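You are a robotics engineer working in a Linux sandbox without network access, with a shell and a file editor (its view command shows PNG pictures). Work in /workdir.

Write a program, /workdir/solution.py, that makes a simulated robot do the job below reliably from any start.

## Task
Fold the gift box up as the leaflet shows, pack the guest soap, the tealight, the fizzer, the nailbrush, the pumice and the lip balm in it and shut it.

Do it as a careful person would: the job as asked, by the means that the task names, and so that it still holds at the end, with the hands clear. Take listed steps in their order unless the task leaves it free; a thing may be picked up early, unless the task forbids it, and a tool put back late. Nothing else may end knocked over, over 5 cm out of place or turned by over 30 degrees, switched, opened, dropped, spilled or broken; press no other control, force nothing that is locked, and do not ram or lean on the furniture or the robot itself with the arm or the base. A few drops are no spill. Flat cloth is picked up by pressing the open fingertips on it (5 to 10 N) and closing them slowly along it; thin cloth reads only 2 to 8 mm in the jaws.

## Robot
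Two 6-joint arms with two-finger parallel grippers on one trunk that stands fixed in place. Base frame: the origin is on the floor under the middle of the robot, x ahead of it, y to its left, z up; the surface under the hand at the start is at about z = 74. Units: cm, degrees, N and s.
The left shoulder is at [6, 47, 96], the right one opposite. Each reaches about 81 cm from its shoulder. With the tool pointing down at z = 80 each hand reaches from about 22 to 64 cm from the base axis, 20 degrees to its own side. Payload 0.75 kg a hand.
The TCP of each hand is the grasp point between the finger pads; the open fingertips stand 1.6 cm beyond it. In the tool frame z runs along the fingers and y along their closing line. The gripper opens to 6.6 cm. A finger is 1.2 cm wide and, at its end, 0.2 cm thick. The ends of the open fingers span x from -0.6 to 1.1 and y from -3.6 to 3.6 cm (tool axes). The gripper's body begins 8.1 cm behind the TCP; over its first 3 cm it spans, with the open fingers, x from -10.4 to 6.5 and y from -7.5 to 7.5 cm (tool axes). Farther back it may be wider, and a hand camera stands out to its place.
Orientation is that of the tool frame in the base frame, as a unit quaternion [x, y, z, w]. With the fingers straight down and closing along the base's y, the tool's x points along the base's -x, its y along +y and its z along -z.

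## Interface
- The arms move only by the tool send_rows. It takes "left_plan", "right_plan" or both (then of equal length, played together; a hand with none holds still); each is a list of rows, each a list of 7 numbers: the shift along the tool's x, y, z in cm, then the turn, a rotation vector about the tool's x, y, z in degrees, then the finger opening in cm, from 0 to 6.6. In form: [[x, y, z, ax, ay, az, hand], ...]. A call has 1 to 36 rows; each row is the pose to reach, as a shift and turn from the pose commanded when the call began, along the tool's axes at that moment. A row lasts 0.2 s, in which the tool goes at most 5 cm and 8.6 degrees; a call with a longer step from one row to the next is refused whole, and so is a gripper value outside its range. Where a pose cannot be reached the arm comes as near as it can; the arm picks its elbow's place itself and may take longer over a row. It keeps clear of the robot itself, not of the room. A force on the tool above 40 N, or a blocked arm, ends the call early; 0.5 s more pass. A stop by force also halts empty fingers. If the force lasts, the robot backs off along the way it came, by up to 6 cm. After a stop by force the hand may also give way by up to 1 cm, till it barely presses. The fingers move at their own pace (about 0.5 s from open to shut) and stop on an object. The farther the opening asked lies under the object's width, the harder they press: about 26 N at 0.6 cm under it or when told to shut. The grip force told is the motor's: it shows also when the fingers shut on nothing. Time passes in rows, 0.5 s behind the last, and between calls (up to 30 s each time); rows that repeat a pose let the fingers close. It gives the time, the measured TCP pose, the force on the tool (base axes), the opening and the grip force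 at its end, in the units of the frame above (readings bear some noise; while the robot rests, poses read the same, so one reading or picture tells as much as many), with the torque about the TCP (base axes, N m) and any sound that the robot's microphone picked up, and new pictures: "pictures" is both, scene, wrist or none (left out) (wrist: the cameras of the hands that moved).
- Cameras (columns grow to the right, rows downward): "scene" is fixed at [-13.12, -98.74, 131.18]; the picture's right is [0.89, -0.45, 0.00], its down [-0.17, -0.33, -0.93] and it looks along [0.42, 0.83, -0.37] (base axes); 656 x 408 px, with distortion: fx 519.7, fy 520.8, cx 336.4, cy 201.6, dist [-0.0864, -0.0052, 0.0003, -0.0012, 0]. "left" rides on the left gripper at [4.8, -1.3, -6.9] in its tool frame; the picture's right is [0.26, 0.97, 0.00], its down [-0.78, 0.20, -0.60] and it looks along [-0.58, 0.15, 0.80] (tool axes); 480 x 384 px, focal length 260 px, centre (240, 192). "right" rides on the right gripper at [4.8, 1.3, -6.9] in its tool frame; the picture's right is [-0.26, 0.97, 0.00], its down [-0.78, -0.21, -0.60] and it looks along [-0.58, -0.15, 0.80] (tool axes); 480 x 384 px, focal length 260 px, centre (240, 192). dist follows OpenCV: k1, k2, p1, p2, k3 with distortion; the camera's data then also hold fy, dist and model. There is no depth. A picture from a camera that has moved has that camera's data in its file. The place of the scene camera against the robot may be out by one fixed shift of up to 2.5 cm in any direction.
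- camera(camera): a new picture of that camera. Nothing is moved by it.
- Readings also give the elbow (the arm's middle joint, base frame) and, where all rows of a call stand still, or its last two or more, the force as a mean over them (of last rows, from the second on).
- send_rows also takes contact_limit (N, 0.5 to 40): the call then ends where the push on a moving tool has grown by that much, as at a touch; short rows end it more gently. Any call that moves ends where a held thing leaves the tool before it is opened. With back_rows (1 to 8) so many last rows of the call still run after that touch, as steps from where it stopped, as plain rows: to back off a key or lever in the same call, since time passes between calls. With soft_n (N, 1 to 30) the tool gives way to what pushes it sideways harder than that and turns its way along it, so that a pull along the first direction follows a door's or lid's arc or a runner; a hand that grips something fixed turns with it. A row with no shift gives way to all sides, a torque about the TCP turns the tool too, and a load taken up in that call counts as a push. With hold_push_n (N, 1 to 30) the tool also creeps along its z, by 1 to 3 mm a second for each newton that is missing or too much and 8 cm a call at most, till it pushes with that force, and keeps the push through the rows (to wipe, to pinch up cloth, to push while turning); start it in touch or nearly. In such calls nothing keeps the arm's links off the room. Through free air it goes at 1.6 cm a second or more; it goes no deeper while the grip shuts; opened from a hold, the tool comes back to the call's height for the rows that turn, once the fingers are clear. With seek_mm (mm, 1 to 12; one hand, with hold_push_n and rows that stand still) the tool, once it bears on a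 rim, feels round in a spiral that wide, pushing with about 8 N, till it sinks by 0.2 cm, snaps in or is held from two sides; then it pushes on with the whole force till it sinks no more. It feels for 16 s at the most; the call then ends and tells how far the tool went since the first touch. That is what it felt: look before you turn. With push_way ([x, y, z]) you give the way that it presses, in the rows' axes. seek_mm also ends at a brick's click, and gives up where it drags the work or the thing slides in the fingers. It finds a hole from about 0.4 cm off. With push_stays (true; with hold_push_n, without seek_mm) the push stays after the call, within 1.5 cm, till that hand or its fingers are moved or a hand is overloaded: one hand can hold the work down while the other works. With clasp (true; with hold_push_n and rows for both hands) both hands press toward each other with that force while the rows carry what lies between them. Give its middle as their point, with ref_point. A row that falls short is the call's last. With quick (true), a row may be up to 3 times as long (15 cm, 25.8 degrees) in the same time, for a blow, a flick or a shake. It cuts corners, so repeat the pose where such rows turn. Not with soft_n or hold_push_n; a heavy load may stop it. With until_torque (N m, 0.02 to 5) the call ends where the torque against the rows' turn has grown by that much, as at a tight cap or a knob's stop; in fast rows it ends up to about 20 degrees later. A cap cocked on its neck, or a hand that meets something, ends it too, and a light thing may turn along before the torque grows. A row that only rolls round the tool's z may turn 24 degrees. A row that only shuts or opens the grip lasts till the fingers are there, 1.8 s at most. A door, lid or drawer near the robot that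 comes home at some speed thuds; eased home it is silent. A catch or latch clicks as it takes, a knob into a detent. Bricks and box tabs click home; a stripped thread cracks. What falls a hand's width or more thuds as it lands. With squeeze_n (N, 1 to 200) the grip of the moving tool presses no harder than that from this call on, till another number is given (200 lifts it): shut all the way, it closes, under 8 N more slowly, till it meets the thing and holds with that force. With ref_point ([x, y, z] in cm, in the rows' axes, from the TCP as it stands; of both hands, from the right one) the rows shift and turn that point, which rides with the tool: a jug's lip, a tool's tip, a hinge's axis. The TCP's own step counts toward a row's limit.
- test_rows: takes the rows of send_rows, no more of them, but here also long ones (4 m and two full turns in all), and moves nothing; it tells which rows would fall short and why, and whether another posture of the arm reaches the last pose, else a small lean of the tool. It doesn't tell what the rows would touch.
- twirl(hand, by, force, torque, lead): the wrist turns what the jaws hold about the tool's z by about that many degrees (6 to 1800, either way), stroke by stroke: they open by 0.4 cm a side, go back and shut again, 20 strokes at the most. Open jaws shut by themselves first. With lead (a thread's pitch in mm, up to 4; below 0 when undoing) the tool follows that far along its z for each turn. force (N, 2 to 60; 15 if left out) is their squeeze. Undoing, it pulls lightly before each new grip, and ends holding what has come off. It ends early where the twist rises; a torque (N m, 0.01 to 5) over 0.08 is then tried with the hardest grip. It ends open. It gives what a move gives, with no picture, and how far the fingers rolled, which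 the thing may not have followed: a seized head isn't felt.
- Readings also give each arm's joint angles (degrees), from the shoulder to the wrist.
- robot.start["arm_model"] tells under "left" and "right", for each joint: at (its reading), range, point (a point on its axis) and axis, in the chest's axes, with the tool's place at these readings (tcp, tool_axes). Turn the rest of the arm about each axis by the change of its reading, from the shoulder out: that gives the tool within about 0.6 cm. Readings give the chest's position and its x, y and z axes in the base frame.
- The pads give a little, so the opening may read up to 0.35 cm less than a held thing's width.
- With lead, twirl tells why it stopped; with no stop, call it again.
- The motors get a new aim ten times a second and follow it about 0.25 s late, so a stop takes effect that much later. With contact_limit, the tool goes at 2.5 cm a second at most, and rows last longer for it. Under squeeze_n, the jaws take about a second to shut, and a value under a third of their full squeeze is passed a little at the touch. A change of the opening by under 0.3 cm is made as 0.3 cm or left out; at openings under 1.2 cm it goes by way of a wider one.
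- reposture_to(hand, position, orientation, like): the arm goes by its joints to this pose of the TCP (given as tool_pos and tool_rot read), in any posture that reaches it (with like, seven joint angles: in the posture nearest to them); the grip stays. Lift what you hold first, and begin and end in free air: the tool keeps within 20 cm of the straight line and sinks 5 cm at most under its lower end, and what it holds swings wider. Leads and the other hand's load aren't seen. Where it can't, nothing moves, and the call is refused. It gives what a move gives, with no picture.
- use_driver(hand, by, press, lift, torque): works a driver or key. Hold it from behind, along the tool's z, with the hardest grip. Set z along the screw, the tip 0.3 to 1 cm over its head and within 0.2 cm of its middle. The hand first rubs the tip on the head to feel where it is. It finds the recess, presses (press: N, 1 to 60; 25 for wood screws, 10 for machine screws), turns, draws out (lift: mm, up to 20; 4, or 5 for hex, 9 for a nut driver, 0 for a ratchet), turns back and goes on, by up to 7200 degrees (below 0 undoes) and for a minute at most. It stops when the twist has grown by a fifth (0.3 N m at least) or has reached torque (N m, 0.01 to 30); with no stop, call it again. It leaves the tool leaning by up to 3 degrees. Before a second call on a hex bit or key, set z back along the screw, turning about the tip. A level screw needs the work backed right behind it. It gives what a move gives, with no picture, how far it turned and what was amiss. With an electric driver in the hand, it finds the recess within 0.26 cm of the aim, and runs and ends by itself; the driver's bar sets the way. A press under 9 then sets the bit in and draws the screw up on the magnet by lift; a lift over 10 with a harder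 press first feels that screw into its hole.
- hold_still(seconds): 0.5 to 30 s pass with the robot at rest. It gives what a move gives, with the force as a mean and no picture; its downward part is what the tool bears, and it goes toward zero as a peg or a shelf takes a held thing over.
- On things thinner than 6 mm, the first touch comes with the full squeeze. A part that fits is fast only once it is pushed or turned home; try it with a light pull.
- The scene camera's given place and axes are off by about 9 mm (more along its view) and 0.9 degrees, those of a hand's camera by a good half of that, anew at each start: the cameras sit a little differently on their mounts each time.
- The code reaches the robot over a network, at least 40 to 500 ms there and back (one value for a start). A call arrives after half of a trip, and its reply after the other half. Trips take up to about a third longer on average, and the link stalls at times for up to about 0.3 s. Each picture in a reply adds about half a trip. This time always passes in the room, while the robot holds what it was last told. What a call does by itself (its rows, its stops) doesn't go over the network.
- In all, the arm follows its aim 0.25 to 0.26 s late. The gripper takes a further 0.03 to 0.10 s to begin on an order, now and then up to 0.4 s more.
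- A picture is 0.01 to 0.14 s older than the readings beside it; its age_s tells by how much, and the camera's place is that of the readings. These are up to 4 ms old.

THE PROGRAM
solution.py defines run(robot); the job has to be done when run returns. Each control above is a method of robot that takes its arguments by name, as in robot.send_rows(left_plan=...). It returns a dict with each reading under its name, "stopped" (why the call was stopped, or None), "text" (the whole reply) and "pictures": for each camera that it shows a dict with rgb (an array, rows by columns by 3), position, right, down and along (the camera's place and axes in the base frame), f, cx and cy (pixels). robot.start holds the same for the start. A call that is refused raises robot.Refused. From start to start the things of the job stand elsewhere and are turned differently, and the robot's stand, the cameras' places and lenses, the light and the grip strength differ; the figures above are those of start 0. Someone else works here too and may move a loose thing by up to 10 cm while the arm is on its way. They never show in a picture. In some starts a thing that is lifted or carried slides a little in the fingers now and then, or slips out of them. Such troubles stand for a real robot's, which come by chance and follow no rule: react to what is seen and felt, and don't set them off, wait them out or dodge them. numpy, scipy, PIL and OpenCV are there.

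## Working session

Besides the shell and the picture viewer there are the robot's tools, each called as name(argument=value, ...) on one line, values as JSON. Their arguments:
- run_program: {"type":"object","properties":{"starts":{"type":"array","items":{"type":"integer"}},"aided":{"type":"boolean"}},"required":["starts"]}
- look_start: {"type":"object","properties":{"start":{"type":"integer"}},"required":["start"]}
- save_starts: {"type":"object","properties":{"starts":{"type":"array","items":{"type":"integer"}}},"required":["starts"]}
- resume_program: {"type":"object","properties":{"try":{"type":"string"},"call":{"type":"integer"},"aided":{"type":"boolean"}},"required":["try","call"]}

Start 0 reads:
time: 0.0
left_tool_pos: [42.21, 31.91, 104.22]
left_tool_rot: [0.001, 1.0, 0.003, -0.01]
left_wrist_force: [0.5, 1.4, -0.3]
left_wrist_torque: [0.01, 0.01, 0.0]
left_opening: 6.6
left_finger_force: 0.2
left_joint angles: [22.6, 7.1, 0.0, 84.6, 0.0, 89.5, 22.5]
left_elbow: [14.9, 43.31, 125.0]
right_tool_pos: [34.39, -7.43, 96.32]
right_tool_rot: [-0.003, 1.0, -0.01, -0.006]
right_wrist_force: [-0.9, -0.6, 0.0]
right_wrist_torque: [-0.01, 0.02, 0.02]
right_opening: 6.6
right_finger_force: 0.0
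right_joint angles: [54.4, 28.1, 0.0, 68.3, -0.1, 85.0, 54.0]
right_elbow: [17.31, -31.2, 119.69]
chest position: [-0.0, 0.01, 96.01]
chest axes: [[1.0, -0.0002, 0.0], [0.0002, 1.0, 0.0], [0.0, 0.0, 1.0]]
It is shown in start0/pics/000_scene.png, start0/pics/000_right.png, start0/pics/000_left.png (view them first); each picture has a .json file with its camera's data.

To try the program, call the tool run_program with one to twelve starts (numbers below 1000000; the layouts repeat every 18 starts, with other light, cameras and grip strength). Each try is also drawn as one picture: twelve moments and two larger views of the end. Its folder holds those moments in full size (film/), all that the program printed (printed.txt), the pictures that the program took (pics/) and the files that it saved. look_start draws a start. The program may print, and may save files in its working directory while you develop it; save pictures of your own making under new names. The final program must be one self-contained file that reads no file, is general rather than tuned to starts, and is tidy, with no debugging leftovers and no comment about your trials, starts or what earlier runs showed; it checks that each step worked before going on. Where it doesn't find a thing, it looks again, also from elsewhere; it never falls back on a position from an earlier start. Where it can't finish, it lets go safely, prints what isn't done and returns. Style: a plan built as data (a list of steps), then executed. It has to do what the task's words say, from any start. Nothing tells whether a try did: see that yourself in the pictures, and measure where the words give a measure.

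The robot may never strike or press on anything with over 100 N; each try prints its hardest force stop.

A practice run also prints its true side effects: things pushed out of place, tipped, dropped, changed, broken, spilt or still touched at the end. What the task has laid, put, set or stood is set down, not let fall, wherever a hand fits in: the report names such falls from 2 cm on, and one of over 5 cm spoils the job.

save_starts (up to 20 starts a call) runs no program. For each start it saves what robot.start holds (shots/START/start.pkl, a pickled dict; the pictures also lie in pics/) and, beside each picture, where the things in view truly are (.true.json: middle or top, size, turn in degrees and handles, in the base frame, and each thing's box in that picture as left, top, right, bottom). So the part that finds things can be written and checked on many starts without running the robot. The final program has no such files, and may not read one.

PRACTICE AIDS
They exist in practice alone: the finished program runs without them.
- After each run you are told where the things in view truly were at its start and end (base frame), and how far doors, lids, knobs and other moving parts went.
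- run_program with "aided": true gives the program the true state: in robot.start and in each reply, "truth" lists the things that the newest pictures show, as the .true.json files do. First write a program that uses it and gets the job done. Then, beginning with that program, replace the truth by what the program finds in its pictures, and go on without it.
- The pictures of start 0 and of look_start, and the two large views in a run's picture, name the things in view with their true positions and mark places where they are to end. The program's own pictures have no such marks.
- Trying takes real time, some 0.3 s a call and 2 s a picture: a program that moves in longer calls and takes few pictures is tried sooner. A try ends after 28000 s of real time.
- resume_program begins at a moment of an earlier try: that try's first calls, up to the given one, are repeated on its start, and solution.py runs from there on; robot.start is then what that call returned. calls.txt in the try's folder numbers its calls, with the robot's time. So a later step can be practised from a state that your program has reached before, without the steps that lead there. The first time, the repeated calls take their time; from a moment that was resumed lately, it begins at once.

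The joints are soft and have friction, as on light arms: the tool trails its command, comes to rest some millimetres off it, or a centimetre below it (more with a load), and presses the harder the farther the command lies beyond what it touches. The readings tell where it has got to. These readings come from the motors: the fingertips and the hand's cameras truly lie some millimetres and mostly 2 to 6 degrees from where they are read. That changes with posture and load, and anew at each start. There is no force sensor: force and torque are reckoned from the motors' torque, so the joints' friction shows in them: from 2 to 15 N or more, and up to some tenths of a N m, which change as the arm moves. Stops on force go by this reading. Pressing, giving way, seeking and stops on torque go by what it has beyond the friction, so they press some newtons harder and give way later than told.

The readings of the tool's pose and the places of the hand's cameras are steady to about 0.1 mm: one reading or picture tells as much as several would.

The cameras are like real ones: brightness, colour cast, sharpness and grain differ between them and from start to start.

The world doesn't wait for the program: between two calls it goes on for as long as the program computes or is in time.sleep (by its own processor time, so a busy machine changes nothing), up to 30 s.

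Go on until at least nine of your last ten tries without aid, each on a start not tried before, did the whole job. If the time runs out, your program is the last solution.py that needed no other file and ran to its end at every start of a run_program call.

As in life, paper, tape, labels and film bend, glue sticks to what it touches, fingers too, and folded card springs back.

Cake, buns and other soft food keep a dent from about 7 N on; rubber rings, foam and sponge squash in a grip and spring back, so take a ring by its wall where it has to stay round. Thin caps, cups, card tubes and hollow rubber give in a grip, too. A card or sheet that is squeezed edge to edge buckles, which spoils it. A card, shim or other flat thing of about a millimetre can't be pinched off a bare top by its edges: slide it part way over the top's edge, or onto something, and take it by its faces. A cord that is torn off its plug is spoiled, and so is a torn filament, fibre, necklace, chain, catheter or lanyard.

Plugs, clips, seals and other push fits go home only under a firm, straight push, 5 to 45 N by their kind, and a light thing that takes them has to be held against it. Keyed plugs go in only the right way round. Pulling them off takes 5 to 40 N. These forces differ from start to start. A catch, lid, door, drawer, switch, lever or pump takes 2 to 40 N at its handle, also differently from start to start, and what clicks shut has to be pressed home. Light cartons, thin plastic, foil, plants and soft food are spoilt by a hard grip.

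```bash
cd /workdir; ls -laR . | head -50; cat start0/pics/*.json; nproc; free -g; python3 -V; pip list 2>/dev/null
```

```text
.:
total 16
drwxr-xr-x  4 agent agent 4096 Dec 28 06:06 .
drwxr-xr-x 22 root  root  4096 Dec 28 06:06 ..
drwxr-xr-x  2 agent agent 4096 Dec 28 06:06 pics
drwxr-xr-x  3 agent agent 4096 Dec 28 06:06 start0

./pics:
total 8
drwxr-xr-x 2 agent agent 4096 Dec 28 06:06 .
drwxr-xr-x 4 agent agent 4096 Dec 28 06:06 ..

./start0:
total 12
drwxr-xr-x 3 agent agent 4096 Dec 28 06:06 .
drwxr-xr-x 4 agent agent 4096 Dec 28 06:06 ..
drwxr-xr-x 2 agent agent 4096 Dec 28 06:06 pics

./start0/pics:
total 864
drwxr-xr-x 2 agent agent   4096 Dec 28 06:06 .
drwxr-xr-x 3 agent agent   4096 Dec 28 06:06 ..
-rw-r--r-- 1 agent agent    195 Jan  1  1970 000_left.json
-rw-r--r-- 1 agent agent 246621 Jan  1  1970 000_left.png
-rw-r--r-- 1 agent agent    197 Jan  1  1970 000_right.json
-rw-r--r-- 1 agent agent 240781 Jan  1  1970 000_right.png
-rw-r--r-- 1 agent agent    277 Jan  1  1970 000_scene.json
-rw-r--r-- 1 agent agent 369153 Jan  1  1970 000_scene.png
{"position": [37.53, 30.64, 111.12], "right": [-0.2536, 0.9673, 0.0118], "down": [0.7881, 0.1995, 0.5824], "along": [0.5609, 0.157, -0.8128], "f": 259.9, "cx": 240.0, "cy": 192.0, "age_s": 0.031}{"position": [29.78, -6.06, 103.35], "right": [0.251, 0.9677, -0.0244], "down": [0.7851, -0.1888, 0.5898], "along": [0.5661, -0.1673, -0.8071], "f": 259.9, "cx": 240.0, "cy": 192.0, "age_s": 0.024}{"position": [-13.12, -98.74, 131.18], "right": [0.8932, -0.4496, 0.0], "down": [-0.1676, -0.3329, -0.928], "along": [0.4172, 0.8289, -0.3727], "f": 519.7, "cx": 336.4, "cy": 201.6, "fy": 520.8, "dist": [-0.0864, -0.0052, 0.0003, -0.0012, 0], "model": "radial", "age_s": 0.024}2
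               total        used        free      shared  buff/cache   available
Mem:               3           0           3           0           0           3
Swap:              0           0           0
Python 3.13.15
```

View /workdir/start0/pics/000_scene.png

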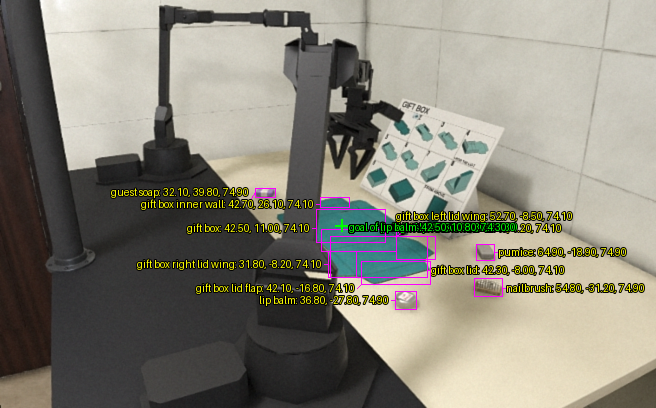

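View /workdir/start0/pics/000_right.png

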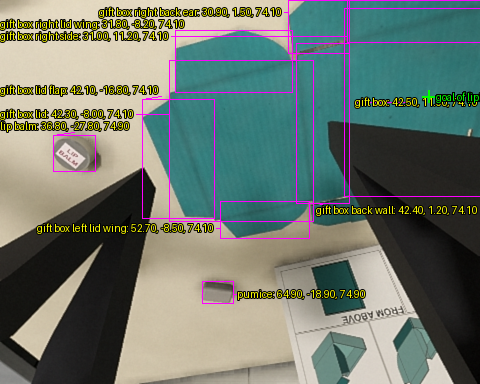

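View /workdir/start0/pics/000_left.png

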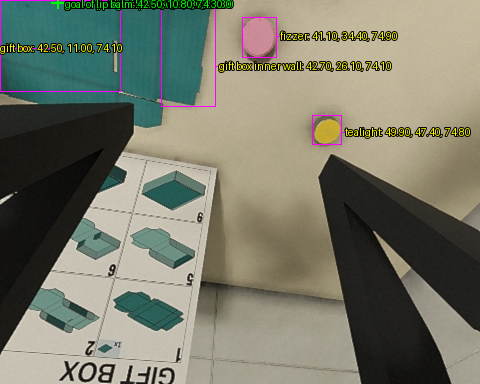

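save_starts(starts=[0,1,2,3,4,5,6,7,8,9,10,11,12,13,14,15,16,17])

```text
shots/0: start.pkl, pics/000_scene.true.json, pics/000_right.true.json, pics/000_left.true.json
shots/1: start.pkl, pics/000_scene.true.json, pics/000_right.true.json, pics/000_left.true.json
shots/2: start.pkl, pics/000_scene.true.json, pics/000_right.true.json, pics/000_left.true.json
shots/3: start.pkl, pics/000_scene.true.json, pics/000_right.true.json, pics/000_left.true.json
shots/4: start.pkl, pics/000_scene.true.json, pics/000_right.true.json, pics/000_left.true.json
shots/5: start.pkl, pics/000_scene.true.json, pics/000_right.true.json, pics/000_left.true.json
shots/6: start.pkl, pics/000_scene.true.json, pics/000_right.true.json, pics/000_left.true.json
shots/7: start.pkl, pics/000_scene.true.json, pics/000_right.true.json, pics/000_left.true.json
shots/8: start.pkl, pics/000_scene.true.json, pics/000_right.true.json, pics/000_left.true.json
shots/9: start.pkl, pics/000_scene.true.json, pics/000_right.true.json, pics/000_left.true.json
shots/10: start.pkl, pics/000_scene.true.json, pics/000_right.true.json, pics/000_left.true.json
shots/11: start.pkl, pics/000_scene.true.json, pics/000_right.true.json, pics/000_left.true.json
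shots/12: start.pkl, pics/000_scene.true.json, pics/000_right.true.json, pics/000_left.true.json
shots/13: start.pkl, pics/000_scene.true.json, pics/000_right.true.json, pics/000_left.true.json
shots/14: start.pkl, pics/000_scene.true.json, pics/000_right.true.json, pics/000_left.true.json
shots/15: start.pkl, pics/000_scene.true.json, pics/000_right.true.json, pics/000_left.true.json
shots/16: start.pkl, pics/000_scene.true.json, pics/000_right.true.json, pics/000_left.true.json
shots/17: start.pkl, pics/000_scene.true.json, pics/000_right.true.json, pics/000_left.true.json
```

```bash
cd /workdir; python3 -c "import numpy, scipy, cv2, PIL; print(numpy.__version__, scipy.__version__, cv2.__version__, PIL.__version__)"; python3 -c "import matplotlib" ; python3 -c "import mujoco"; ls -la /workdir
```

```text
2.3.5 1.16.1 4.12.0 12.3.0
total 20
drwxr-xr-x  5 agent agent 4096 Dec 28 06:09 .
drwxr-xr-x 22 root  root  4096 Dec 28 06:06 ..
drwxr-xr-x  2 agent agent 4096 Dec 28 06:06 pics
drwxr-xr-x 20 agent agent 4096 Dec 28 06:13 shots
drwxr-xr-x  3 agent agent 4096 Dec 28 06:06 start0Traceback (most recent call last):
  File "<string>", line 1, in <module>
    import matplotlib
ModuleNotFoundError: No module named 'matplotlib'
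```

```bash
cd /workdir; cat shots/0/pics/000_scene.true.json; echo; cat shots/0/pics/000_right.true.json; echo;  cat shots/0/pics/000_left.true.json; python3 -c "
import pickle
d=pickle.load(open('shots/0/start.pkl','rb'))
for k,v in d.items():
    if k=='pictures':
        for c,p in v.items(): print(c,{a:(b if a!='rgb' else b.shape) for a,b in p.items()})
    else: print(k,repr(v))
"
```

```text
{"time_s": 0.0, "things": [{"name": "gift box", "centre": [42.5, 11.0, 74.1], "size": [18.3, 14.8, 0.3], "yaw": 179.0, "tilt": 0, "foot_top_z": [74.0, 74.3], "box": [316, 209, 385, 242]}, {"name": "guest soap", "centre": [32.1, 39.8, 74.9], "size": [5.2, 3.5, 1.8], "yaw": -34.0, "tilt": 0, "foot_top_z": [74.0, 75.8], "box": [255, 188, 275, 197]}, {"name": "gift box inside", "top": [42.5, 10.8, 74.3], "size": [15.6, 11.1], "yaw": 179.0}, {"name": "tealight", "centre": [49.9, 47.4, 74.8], "size": [3.8, 3.8, 1.6], "yaw": -75.0, "tilt": 0, "foot_top_z": [74.0, 75.6]}, {"name": "fizzer", "centre": [41.1, 34.4, 74.9], "size": [4.0, 4.0, 1.8], "yaw": 77.0, "tilt": 0, "foot_top_z": [74.0, 75.8]}, {"name": "nailbrush", "centre": [54.8, -31.2, 74.9], "size": [5.4, 2.8, 1.9], "yaw": 130.0, "tilt": 0, "foot_top_z": [74.0, 75.9], "box": [474, 278, 502, 296]}, {"name": "pumice", "centre": [64.9, -18.9, 74.9], "size": [5.0, 3.2, 1.8], "yaw": -116.0, "tilt": 0, "foot_top_z": [74.0, 75.8], "box": [476, 244, 494, 260]}, {"name": "lip balm", "centre": [36.8, -27.8, 74.9], "size": [4.0, 4.0, 1.8], "yaw": 26.0, "tilt": 0, "foot_top_z": [74.0, 75.8], "box": [395, 291, 416, 309]}, {"name": "gift box right lid wing", "centre": [31.8, -8.2, 74.1], "handles": [[30.4, -9.2, 74.1]], "moves": "turns", "axis": [0.01, 1.0, 0.0], "pivot": [33.6, -7.9, 74.1], "now": 0.0, "shut_open": [90.0, 0.0], "box": [328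, 251, 356, 277]}, {"name": "gift box lid", "centre": [42.3, -8.0, 74.1], "moves": "turns", "axis": [-1.0, 0.01, 0.0], "pivot": [42.4, -1.1, 74.1], "now": 0.0, "shut_open": [90.0, 0.0], "box": [330, 236, 427, 277]}, {"name": "gift box right back ear", "centre": [30.9, 1.5, 74.1], "handles": [[31.3, -0.6, 74.1]], "moves": "turns", "axis": [-1.0, 0.01, 0.0], "pivot": [30.9, 4.1, 74.1], "now": 0.0, "shut_open": [90.0, 0.0]}, {"name": "gift box lid flap", "centre": [42.1, -16.8, 74.1], "handles": [[42.1, -18.0, 74.1]], "moves": "turns", "axis": [-1.0, 0.01, 0.0], "pivot": [42.2, -14.9, 74.1], "now": 0.0, "shut_open": [90.0, 0.0], "box": [361, 261, 430, 284]}, {"name": "gift box back wall", "centre": [42.4, 1.2, 74.1], "moves": "turns", "axis": [-1.0, 0.01, 0.0], "pivot": [42.4, 3.6, 74.1], "now": -0.0, "shut_open": [90.0, 0.0], "box": [321, 229, 396, 251]}, {"name": "gift box left lid wing", "centre": [52.7, -8.5, 74.1], "handles": [[54.0, -9.6, 74.1]], "moves": "turns", "axis": [-0.01, -1.0, 0.0], "pivot": [51.0, -8.1, 74.1], "now": 0.0, "shut_open": [90.0, 0.0], "box": [396, 236, 435, 259]}, {"name": "gift box right side", "centre": [31.0, 11.2, 74.1], "moves": "turns", "axis": [0.01, 1.0, 0.0], "pivot": [33.4, 11.1, 74.1], "now": 0.0, "shut_open": [90.0, 0.0]}, {"name": "gift box inner wall", "centre": [42.7, 26.1, 74.1], "handles": [[42.8, 27.6, 74.1]], "moves": "turns", "axis": [1.0, -0.01, 0.0], "pivot": [42.7, 23.8, 74.1], "now": 0.0, "shut_open": [90.0, 0.0], "box": [320, 197, 349, 207]}]}
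{"time_s": 0.0, "things": [{"name": "gift box", "centre": [42.5, 11.0, 74.1], "size": [18.3, 14.8, 0.3], "yaw": 179.0, "tilt": 0, "foot_top_z": [74.0, 74.3], "box": [344, 8, 480, 196]}, {"name": "guest soap", "centre": [32.1, 39.8, 74.9], "size": [5.2, 3.5, 1.8], "yaw": -34.0, "tilt": 0, "foot_top_z": [74.0, 75.8]}, {"name": "gift box inside", "top": [42.5, 10.8, 74.3], "size": [15.6, 11.1], "yaw": 179.0}, {"name": "tealight", "centre": [49.9, 47.4, 74.8], "size": [3.8, 3.8, 1.6], "yaw": -75.0, "tilt": 0, "foot_top_z": [74.0, 75.6]}, {"name": "fizzer", "centre": [41.1, 34.4, 74.9], "size": [4.0, 4.0, 1.8], "yaw": 77.0, "tilt": 0, "foot_top_z": [74.0, 75.8]}, {"name": "nailbrush", "centre": [54.8, -31.2, 74.9], "size": [5.4, 2.8, 1.9], "yaw": 130.0, "tilt": 0, "foot_top_z": [74.0, 75.9]}, {"name": "pumice", "centre": [64.9, -18.9, 74.9], "size": [5.0, 3.2, 1.8], "yaw": -116.0, "tilt": 0, "foot_top_z": [74.0, 75.8], "box": [202, 281, 233, 303]}, {"name": "lip balm", "centre": [36.8, -27.8, 74.9], "size": [4.0, 4.0, 1.8], "yaw": 26.0, "tilt": 0, "foot_top_z": [74.0, 75.8], "box": [53, 135, 95, 171]}, {"name": "gift box right lid wing", "centre": [31.8, -8.2, 74.1], "handles": [[30.4, -9.2, 74.1]], "moves": "turns", "axis": [0.01, 1.0, 0.0], "pivot": [33.6, -7.9, 74.1], "now": 0.0, "shut_open": [90.0, 0.0], "box": [175, 30, 292, 92]}, {"name": "gift box lid", "centre": [42.3, -8.0, 74.1], "moves": "turns", "axis": [-1.0, 0.01, 0.0], "pivot": [42.4, -1.1, 74.1], "now": 0.0, "shut_open": [90.0, 0.0], "box": [169, 60, 313, 221]}, {"name": "gift box right back ear", "centre": [30.9, 1.5, 74.1], "handles": [[31.3, -0.6, 74.1]], "moves": "turns", "axis": [-1.0, 0.01, 0.0], "pivot": [30.9, 4.1, 74.1], "now": 0.0, "shut_open": [90.0, 0.0], "box": [288, 0, 349, 53]}, {"name": "gift box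 lid flap", "centre": [42.1, -16.8, 74.1], "handles": [[42.1, -18.0, 74.1]], "moves": "turns", "axis": [-1.0, 0.01, 0.0], "pivot": [42.2, -14.9, 74.1], "now": 0.0, "shut_open": [90.0, 0.0], "box": [142, 99, 214, 218]}, {"name": "gift box back wall", "centre": [42.4, 1.2, 74.1], "moves": "turns", "axis": [-1.0, 0.01, 0.0], "pivot": [42.4, 3.6, 74.1], "now": -0.0, "shut_open": [90.0, 0.0], "box": [296, 43, 349, 203]}, {"name": "gift box left lid wing", "centre": [52.7, -8.5, 74.1], "handles": [[54.0, -9.6, 74.1]], "moves": "turns", "axis": [-0.01, -1.0, 0.0], "pivot": [51.0, -8.1, 74.1], "now": 0.0, "shut_open": [90.0, 0.0], "box": [220, 201, 309, 238]}, {"name": "gift box right side", "centre": [31.0, 11.2, 74.1], "moves": "turns", "axis": [0.01, 1.0, 0.0], "pivot": [33.4, 11.1, 74.1], "now": 0.0, "shut_open": [90.0, 0.0], "box": [347, 0, 480, 42]}, {"name": "gift box inner wall", "centre": [42.7, 26.1, 74.1], "handles": [[42.8, 27.6, 74.1]], "moves": "turns", "axis": [1.0, -0.01, 0.0], "pivot": [42.7, 23.8, 74.1], "now": 0.0, "shut_open": [90.0, 0.0]}]}
{"time_s": 0.0, "things": [{"name": "gift box", "centre": [42.5, 11.0, 74.1], "size": [18.3, 14.8, 0.3], "yaw": 179.0, "tilt": 0, "foot_top_z": [74.0, 74.3], "box": [0, 0, 120, 91]}, {"name": "guest soap", "centre": [32.1, 39.8, 74.9], "size": [5.2, 3.5, 1.8], "yaw": -34.0, "tilt": 0, "foot_top_z": [74.0, 75.8]}, {"name": "gift box inside", "top": [42.5, 10.8, 74.3], "size": [15.6, 11.1], "yaw": 179.0}, {"name": "tealight", "centre": [49.9, 47.4, 74.8], "size": [3.8, 3.8, 1.6], "yaw": -75.0, "tilt": 0, "foot_top_z": [74.0, 75.6], "box": [312, 115, 341, 144]}, {"name": "fizzer", "centre": [41.1, 34.4, 74.9], "size": [4.0, 4.0, 1.8], "yaw": 77.0, "tilt": 0, "foot_top_z": [74.0, 75.8], "box": [242, 17, 276, 57]}, {"name": "nailbrush",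 "centre": [54.8, -31.2, 74.9], "size": [5.4, 2.8, 1.9], "yaw": 130.0, "tilt": 0, "foot_top_z": [74.0, 75.9]}, {"name": "pumice", "centre": [64.9, -18.9, 74.9], "size": [5.0, 3.2, 1.8], "yaw": -116.0, "tilt": 0, "foot_top_z": [74.0, 75.8]}, {"name": "lip balm", "centre": [36.8, -27.8, 74.9], "size": [4.0, 4.0, 1.8], "yaw": 26.0, "tilt": 0, "foot_top_z": [74.0, 75.8]}, {"name": "gift box right lid wing", "centre": [31.8, -8.2, 74.1], "handles": [[30.4, -9.2, 74.1]], "moves": "turns", "axis": [0.01, 1.0, 0.0], "pivot": [33.6, -7.9, 74.1], "now": 0.0, "shut_open": [90.0, 0.0]}, {"name": "gift box lid", "centre": [42.3, -8.0, 74.1], "moves": "turns", "axis": [-1.0, 0.01, 0.0], "pivot": [42.4, -1.1, 74.1], "now": 0.0, "shut_open": [90.0, 0.0]}, {"name": "gift box right back ear", "centre": [30.9, 1.5, 74.1], "handles": [[31.3, -0.6, 74.1]], "moves": "turns", "axis": [-1.0, 0.01, 0.0], "pivot": [30.9, 4.1, 74.1], "now": 0.0, "shut_open": [90.0, 0.0]}, {"name": "gift box lid flap", "centre": [42.1, -16.8, 74.1], "handles": [[42.1, -18.0, 74.1]], "moves": "turns", "axis": [-1.0, 0.01, 0.0], "pivot": [42.2, -14.9, 74.1], "now": 0.0, "shut_open": [90.0, 0.0]}, {"name": "gift box back wall", "centre": [42.4, 1.2, 74.1], "moves": "turns", "axis": [-1.0, 0.01, 0.0], "pivot": [42.4, 3.6, 74.1], "now": -0.0, "shut_open": [90.0, 0.0]}, {"name": "gift box left lid wing", "centre": [52.7, -8.5, 74.1], "handles": [[54.0, -9.6, 74.1]], "moves": "turns", "axis": [-0.01, -1.0, 0.0], "pivot": [51.0, -8.1, 74.1], "now": 0.0, "shut_open": [90.0, 0.0]}, {"name": "gift box right side", "centre": [31.0, 11.2, 74.1], "moves": "turns", "axis": [0.01, 1.0, 0.0], "pivot": [33.4, 11.1, 74.1], "now": 0.0, "shut_open": [90.0, 0.0]}, {"name": "gift box inner wall", "centre": [42.7, 26.1, 74.1], "handles":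 [[42.8, 27.6, 74.1]], "moves": "turns", "axis": [1.0, -0.01, 0.0], "pivot": [42.7, 23.8, 74.1], "now": 0.0, "shut_open": [90.0, 0.0], "box": [161, 0, 215, 106]}]}stopped None
text 'time: 0.0\nleft_tool_pos: [42.21, 31.91, 104.22]\nleft_tool_rot: [0.001, 1.0, 0.003, -0.01]\nleft_wrist_force: [0.5, 1.4, -0.3]\nleft_wrist_torque: [0.01, 0.01, 0.0]\nleft_opening: 6.6\nleft_finger_force: 0.2\nleft_joint angles: [22.6, 7.1, 0.0, 84.6, 0.0, 89.5, 22.5]\nleft_elbow: [14.9, 43.31, 125.0]\nright_tool_pos: [34.39, -7.43, 96.32]\nright_tool_rot: [-0.003, 1.0, -0.01, -0.006]\nright_wrist_force: [-0.9, -0.6, 0.0]\nright_wrist_torque: [-0.01, 0.02, 0.02]\nright_opening: 6.6\nright_finger_force: 0.0\nright_joint angles: [54.4, 28.1, 0.0, 68.3, -0.1, 85.0, 54.0]\nright_elbow: [17.31, -31.2, 119.69]\nchest position: [-0.0, 0.01, 96.01]\nchest axes: [[1.0, -0.0002, 0.0], [0.0002, 1.0, 0.0], [0.0, 0.0, 1.0]]'
time 0.0
left_tool_pos [42.21, 31.91, 104.22]
left_tool_rot [0.001, 1.0, 0.003, -0.01]
left_wrist_force [0.5, 1.4, -0.3]
left_wrist_torque [0.01, 0.01, 0.0]
left_opening 6.6
left_finger_force 0.2
left_joint angles [22.6, 7.1, 0.0, 84.6, 0.0, 89.5, 22.5]
left_elbow [14.9, 43.31, 125.0]
right_tool_pos [34.39, -7.43, 96.32]
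right_tool_rot [-0.003, 1.0, -0.01, -0.006]
right_wrist_force [-0.9, -0.6, 0.0]
right_wrist_torque [-0.01, 0.02, 0.02]
right_opening 6.6
right_finger_force 0.0
right_joint angles [54.4, 28.1, 0.0, 68.3, -0.1, 85.0, 54.0]
right_elbow [17.31, -31.2, 119.69]
chest position [-0.0, 0.01, 96.01]
chest axes [[1.0, -0.0002, 0.0], [0.0002, 1.0, 0.0], [0.0, 0.0, 1.0]]
scene {'position': array([-13.12, -98.74, 131.18]), 'right': array([ 0.8932, -0.4496,  0.    ]), 'down': array([-0.1676, -0.3329, -0.928 ]), 'along': array([ 0.4172,  0.8289, -0.3727]), 'f': 519.7, 'cx': 336.4, 'cy': 201.6, 'fy': 520.8, 'dist': array([-0.0864, -0.0052,  0.0003, -0.0012,  0.    ]), 'model': 'radial', 'age_s': 0.024, 'rgb': (408, 656, 3)}
right {'position': array([ 29.78,  -6.06, 103.35]), 'right': array([ 0.251 ,  0.9677, -0.0244]), 'down': array([ 0.7851, -0.1888,  0.5898]), 'along': array([ 0.5661, -0.1673, -0.8071]), 'f': 259.9, 'cx': 240.0, 'cy': 192.0, 'age_s': 0.024, 'rgb': (384, 480, 3)}
left {'position': array([ 37.53,  30.64, 111.12]), 'right': array([-0.2536,  0.9673,  0.0118]), 'down': array([0.7881, 0.1995, 0.5824]), 'along': array([ 0.5609,  0.157 , -0.8128]), 'f': 259.9, 'cx': 240.0, 'cy': 192.0, 'age_s': 0.031, 'rgb': (384, 480, 3)}
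arm_model {'left': {'at': [22.62, 7.1, 0.0, 84.55, 0.02, 89.54, 22.47], 'range': [[-175.0, 175.0], [-104.0, 70.0], [0.0, 0.0], [2.0, 178.0], [-175.0, 175.0], [-105.0, 126.0], [-175.0, 175.0]], 'point': [[6.0, 47.0, -4.8], [6.0, 47.0, 0.0], [6.0, 47.0, 0.0], [14.88, 43.3, 29.03], [33.33, 35.61, 28.46], [42.56, 31.76, 28.17], [42.36, 31.85, 17.69]], 'axis': [[0.0, 0.0, -1.0], [0.3847, 0.9231, 0.0], [0.0, 0.0, 0.0], [0.3847, 0.9231, 0.0], [-0.9227, 0.3845, 0.0289], [0.3847, 0.9231, -0.0004], [0.0193, -0.0077, 0.9998]], 'slides': [False, False, False, False, False, False, False], 'tcp': [42.18, 31.92, 8.2], 'tool_axes': [[-0.9998, 0.0018, 0.0185], [0.0019, 1.0, 0.0076], [-0.0185, 0.0077, -0.9998]]}, 'right': {'at': [54.38, 28.13, 0.0, 68.31, -0.06, 84.96, 54.03], 'range': [[-175.0, 175.0], [-104.0, 70.0], [0.0, 0.0], [2.0, 178.0], [-175.0, 175.0], [-105.0, 126.0], [-175.0, 175.0]], 'point': [[6.0, -47.0, -4.81], [6.0, -47.0, 0.0], [6.0, -47.0, 0.0], [17.3, -31.23, 23.65], [28.87, -15.08, 21.41], [34.66, -7.0, 20.29], [34.52, -7.22, 9.81]], 'axis': [[0.0, 0.0, 1.0], [-0.8129, 0.5824, 0.0], [0.0, 0.0, 0.0], [-0.8129, 0.5824, 0.0], [0.5787, 0.8078, -0.1121], [-0.813, 0.5823, -0.0011], [-0.0134, -0.0205, -0.9997]], 'slides': [False, False, False, False, False, False, False], 'tcp': [34.4, -7.41, 0.32], 'tool_axes': [[-0.9999, -0.0053, 0.0127], [-0.0055, 0.9998, -0.0205], [-0.0126, -0.0205, -0.9997]]}}
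```

```bash
cd /workdir; mkdir -p v; python3 -c "
from PIL import Image
W=Image.new('RGB',(656*3,408*3))
for k in range(2):
  for i in range(9):
    W.paste(Image.open(f'shots/{i+9*k}/pics/000_scene.png'),(656*(i%3),408*(i//3)))
  W.save(f'v/scenes{k}.png')
"
```

```text
(no output)
```

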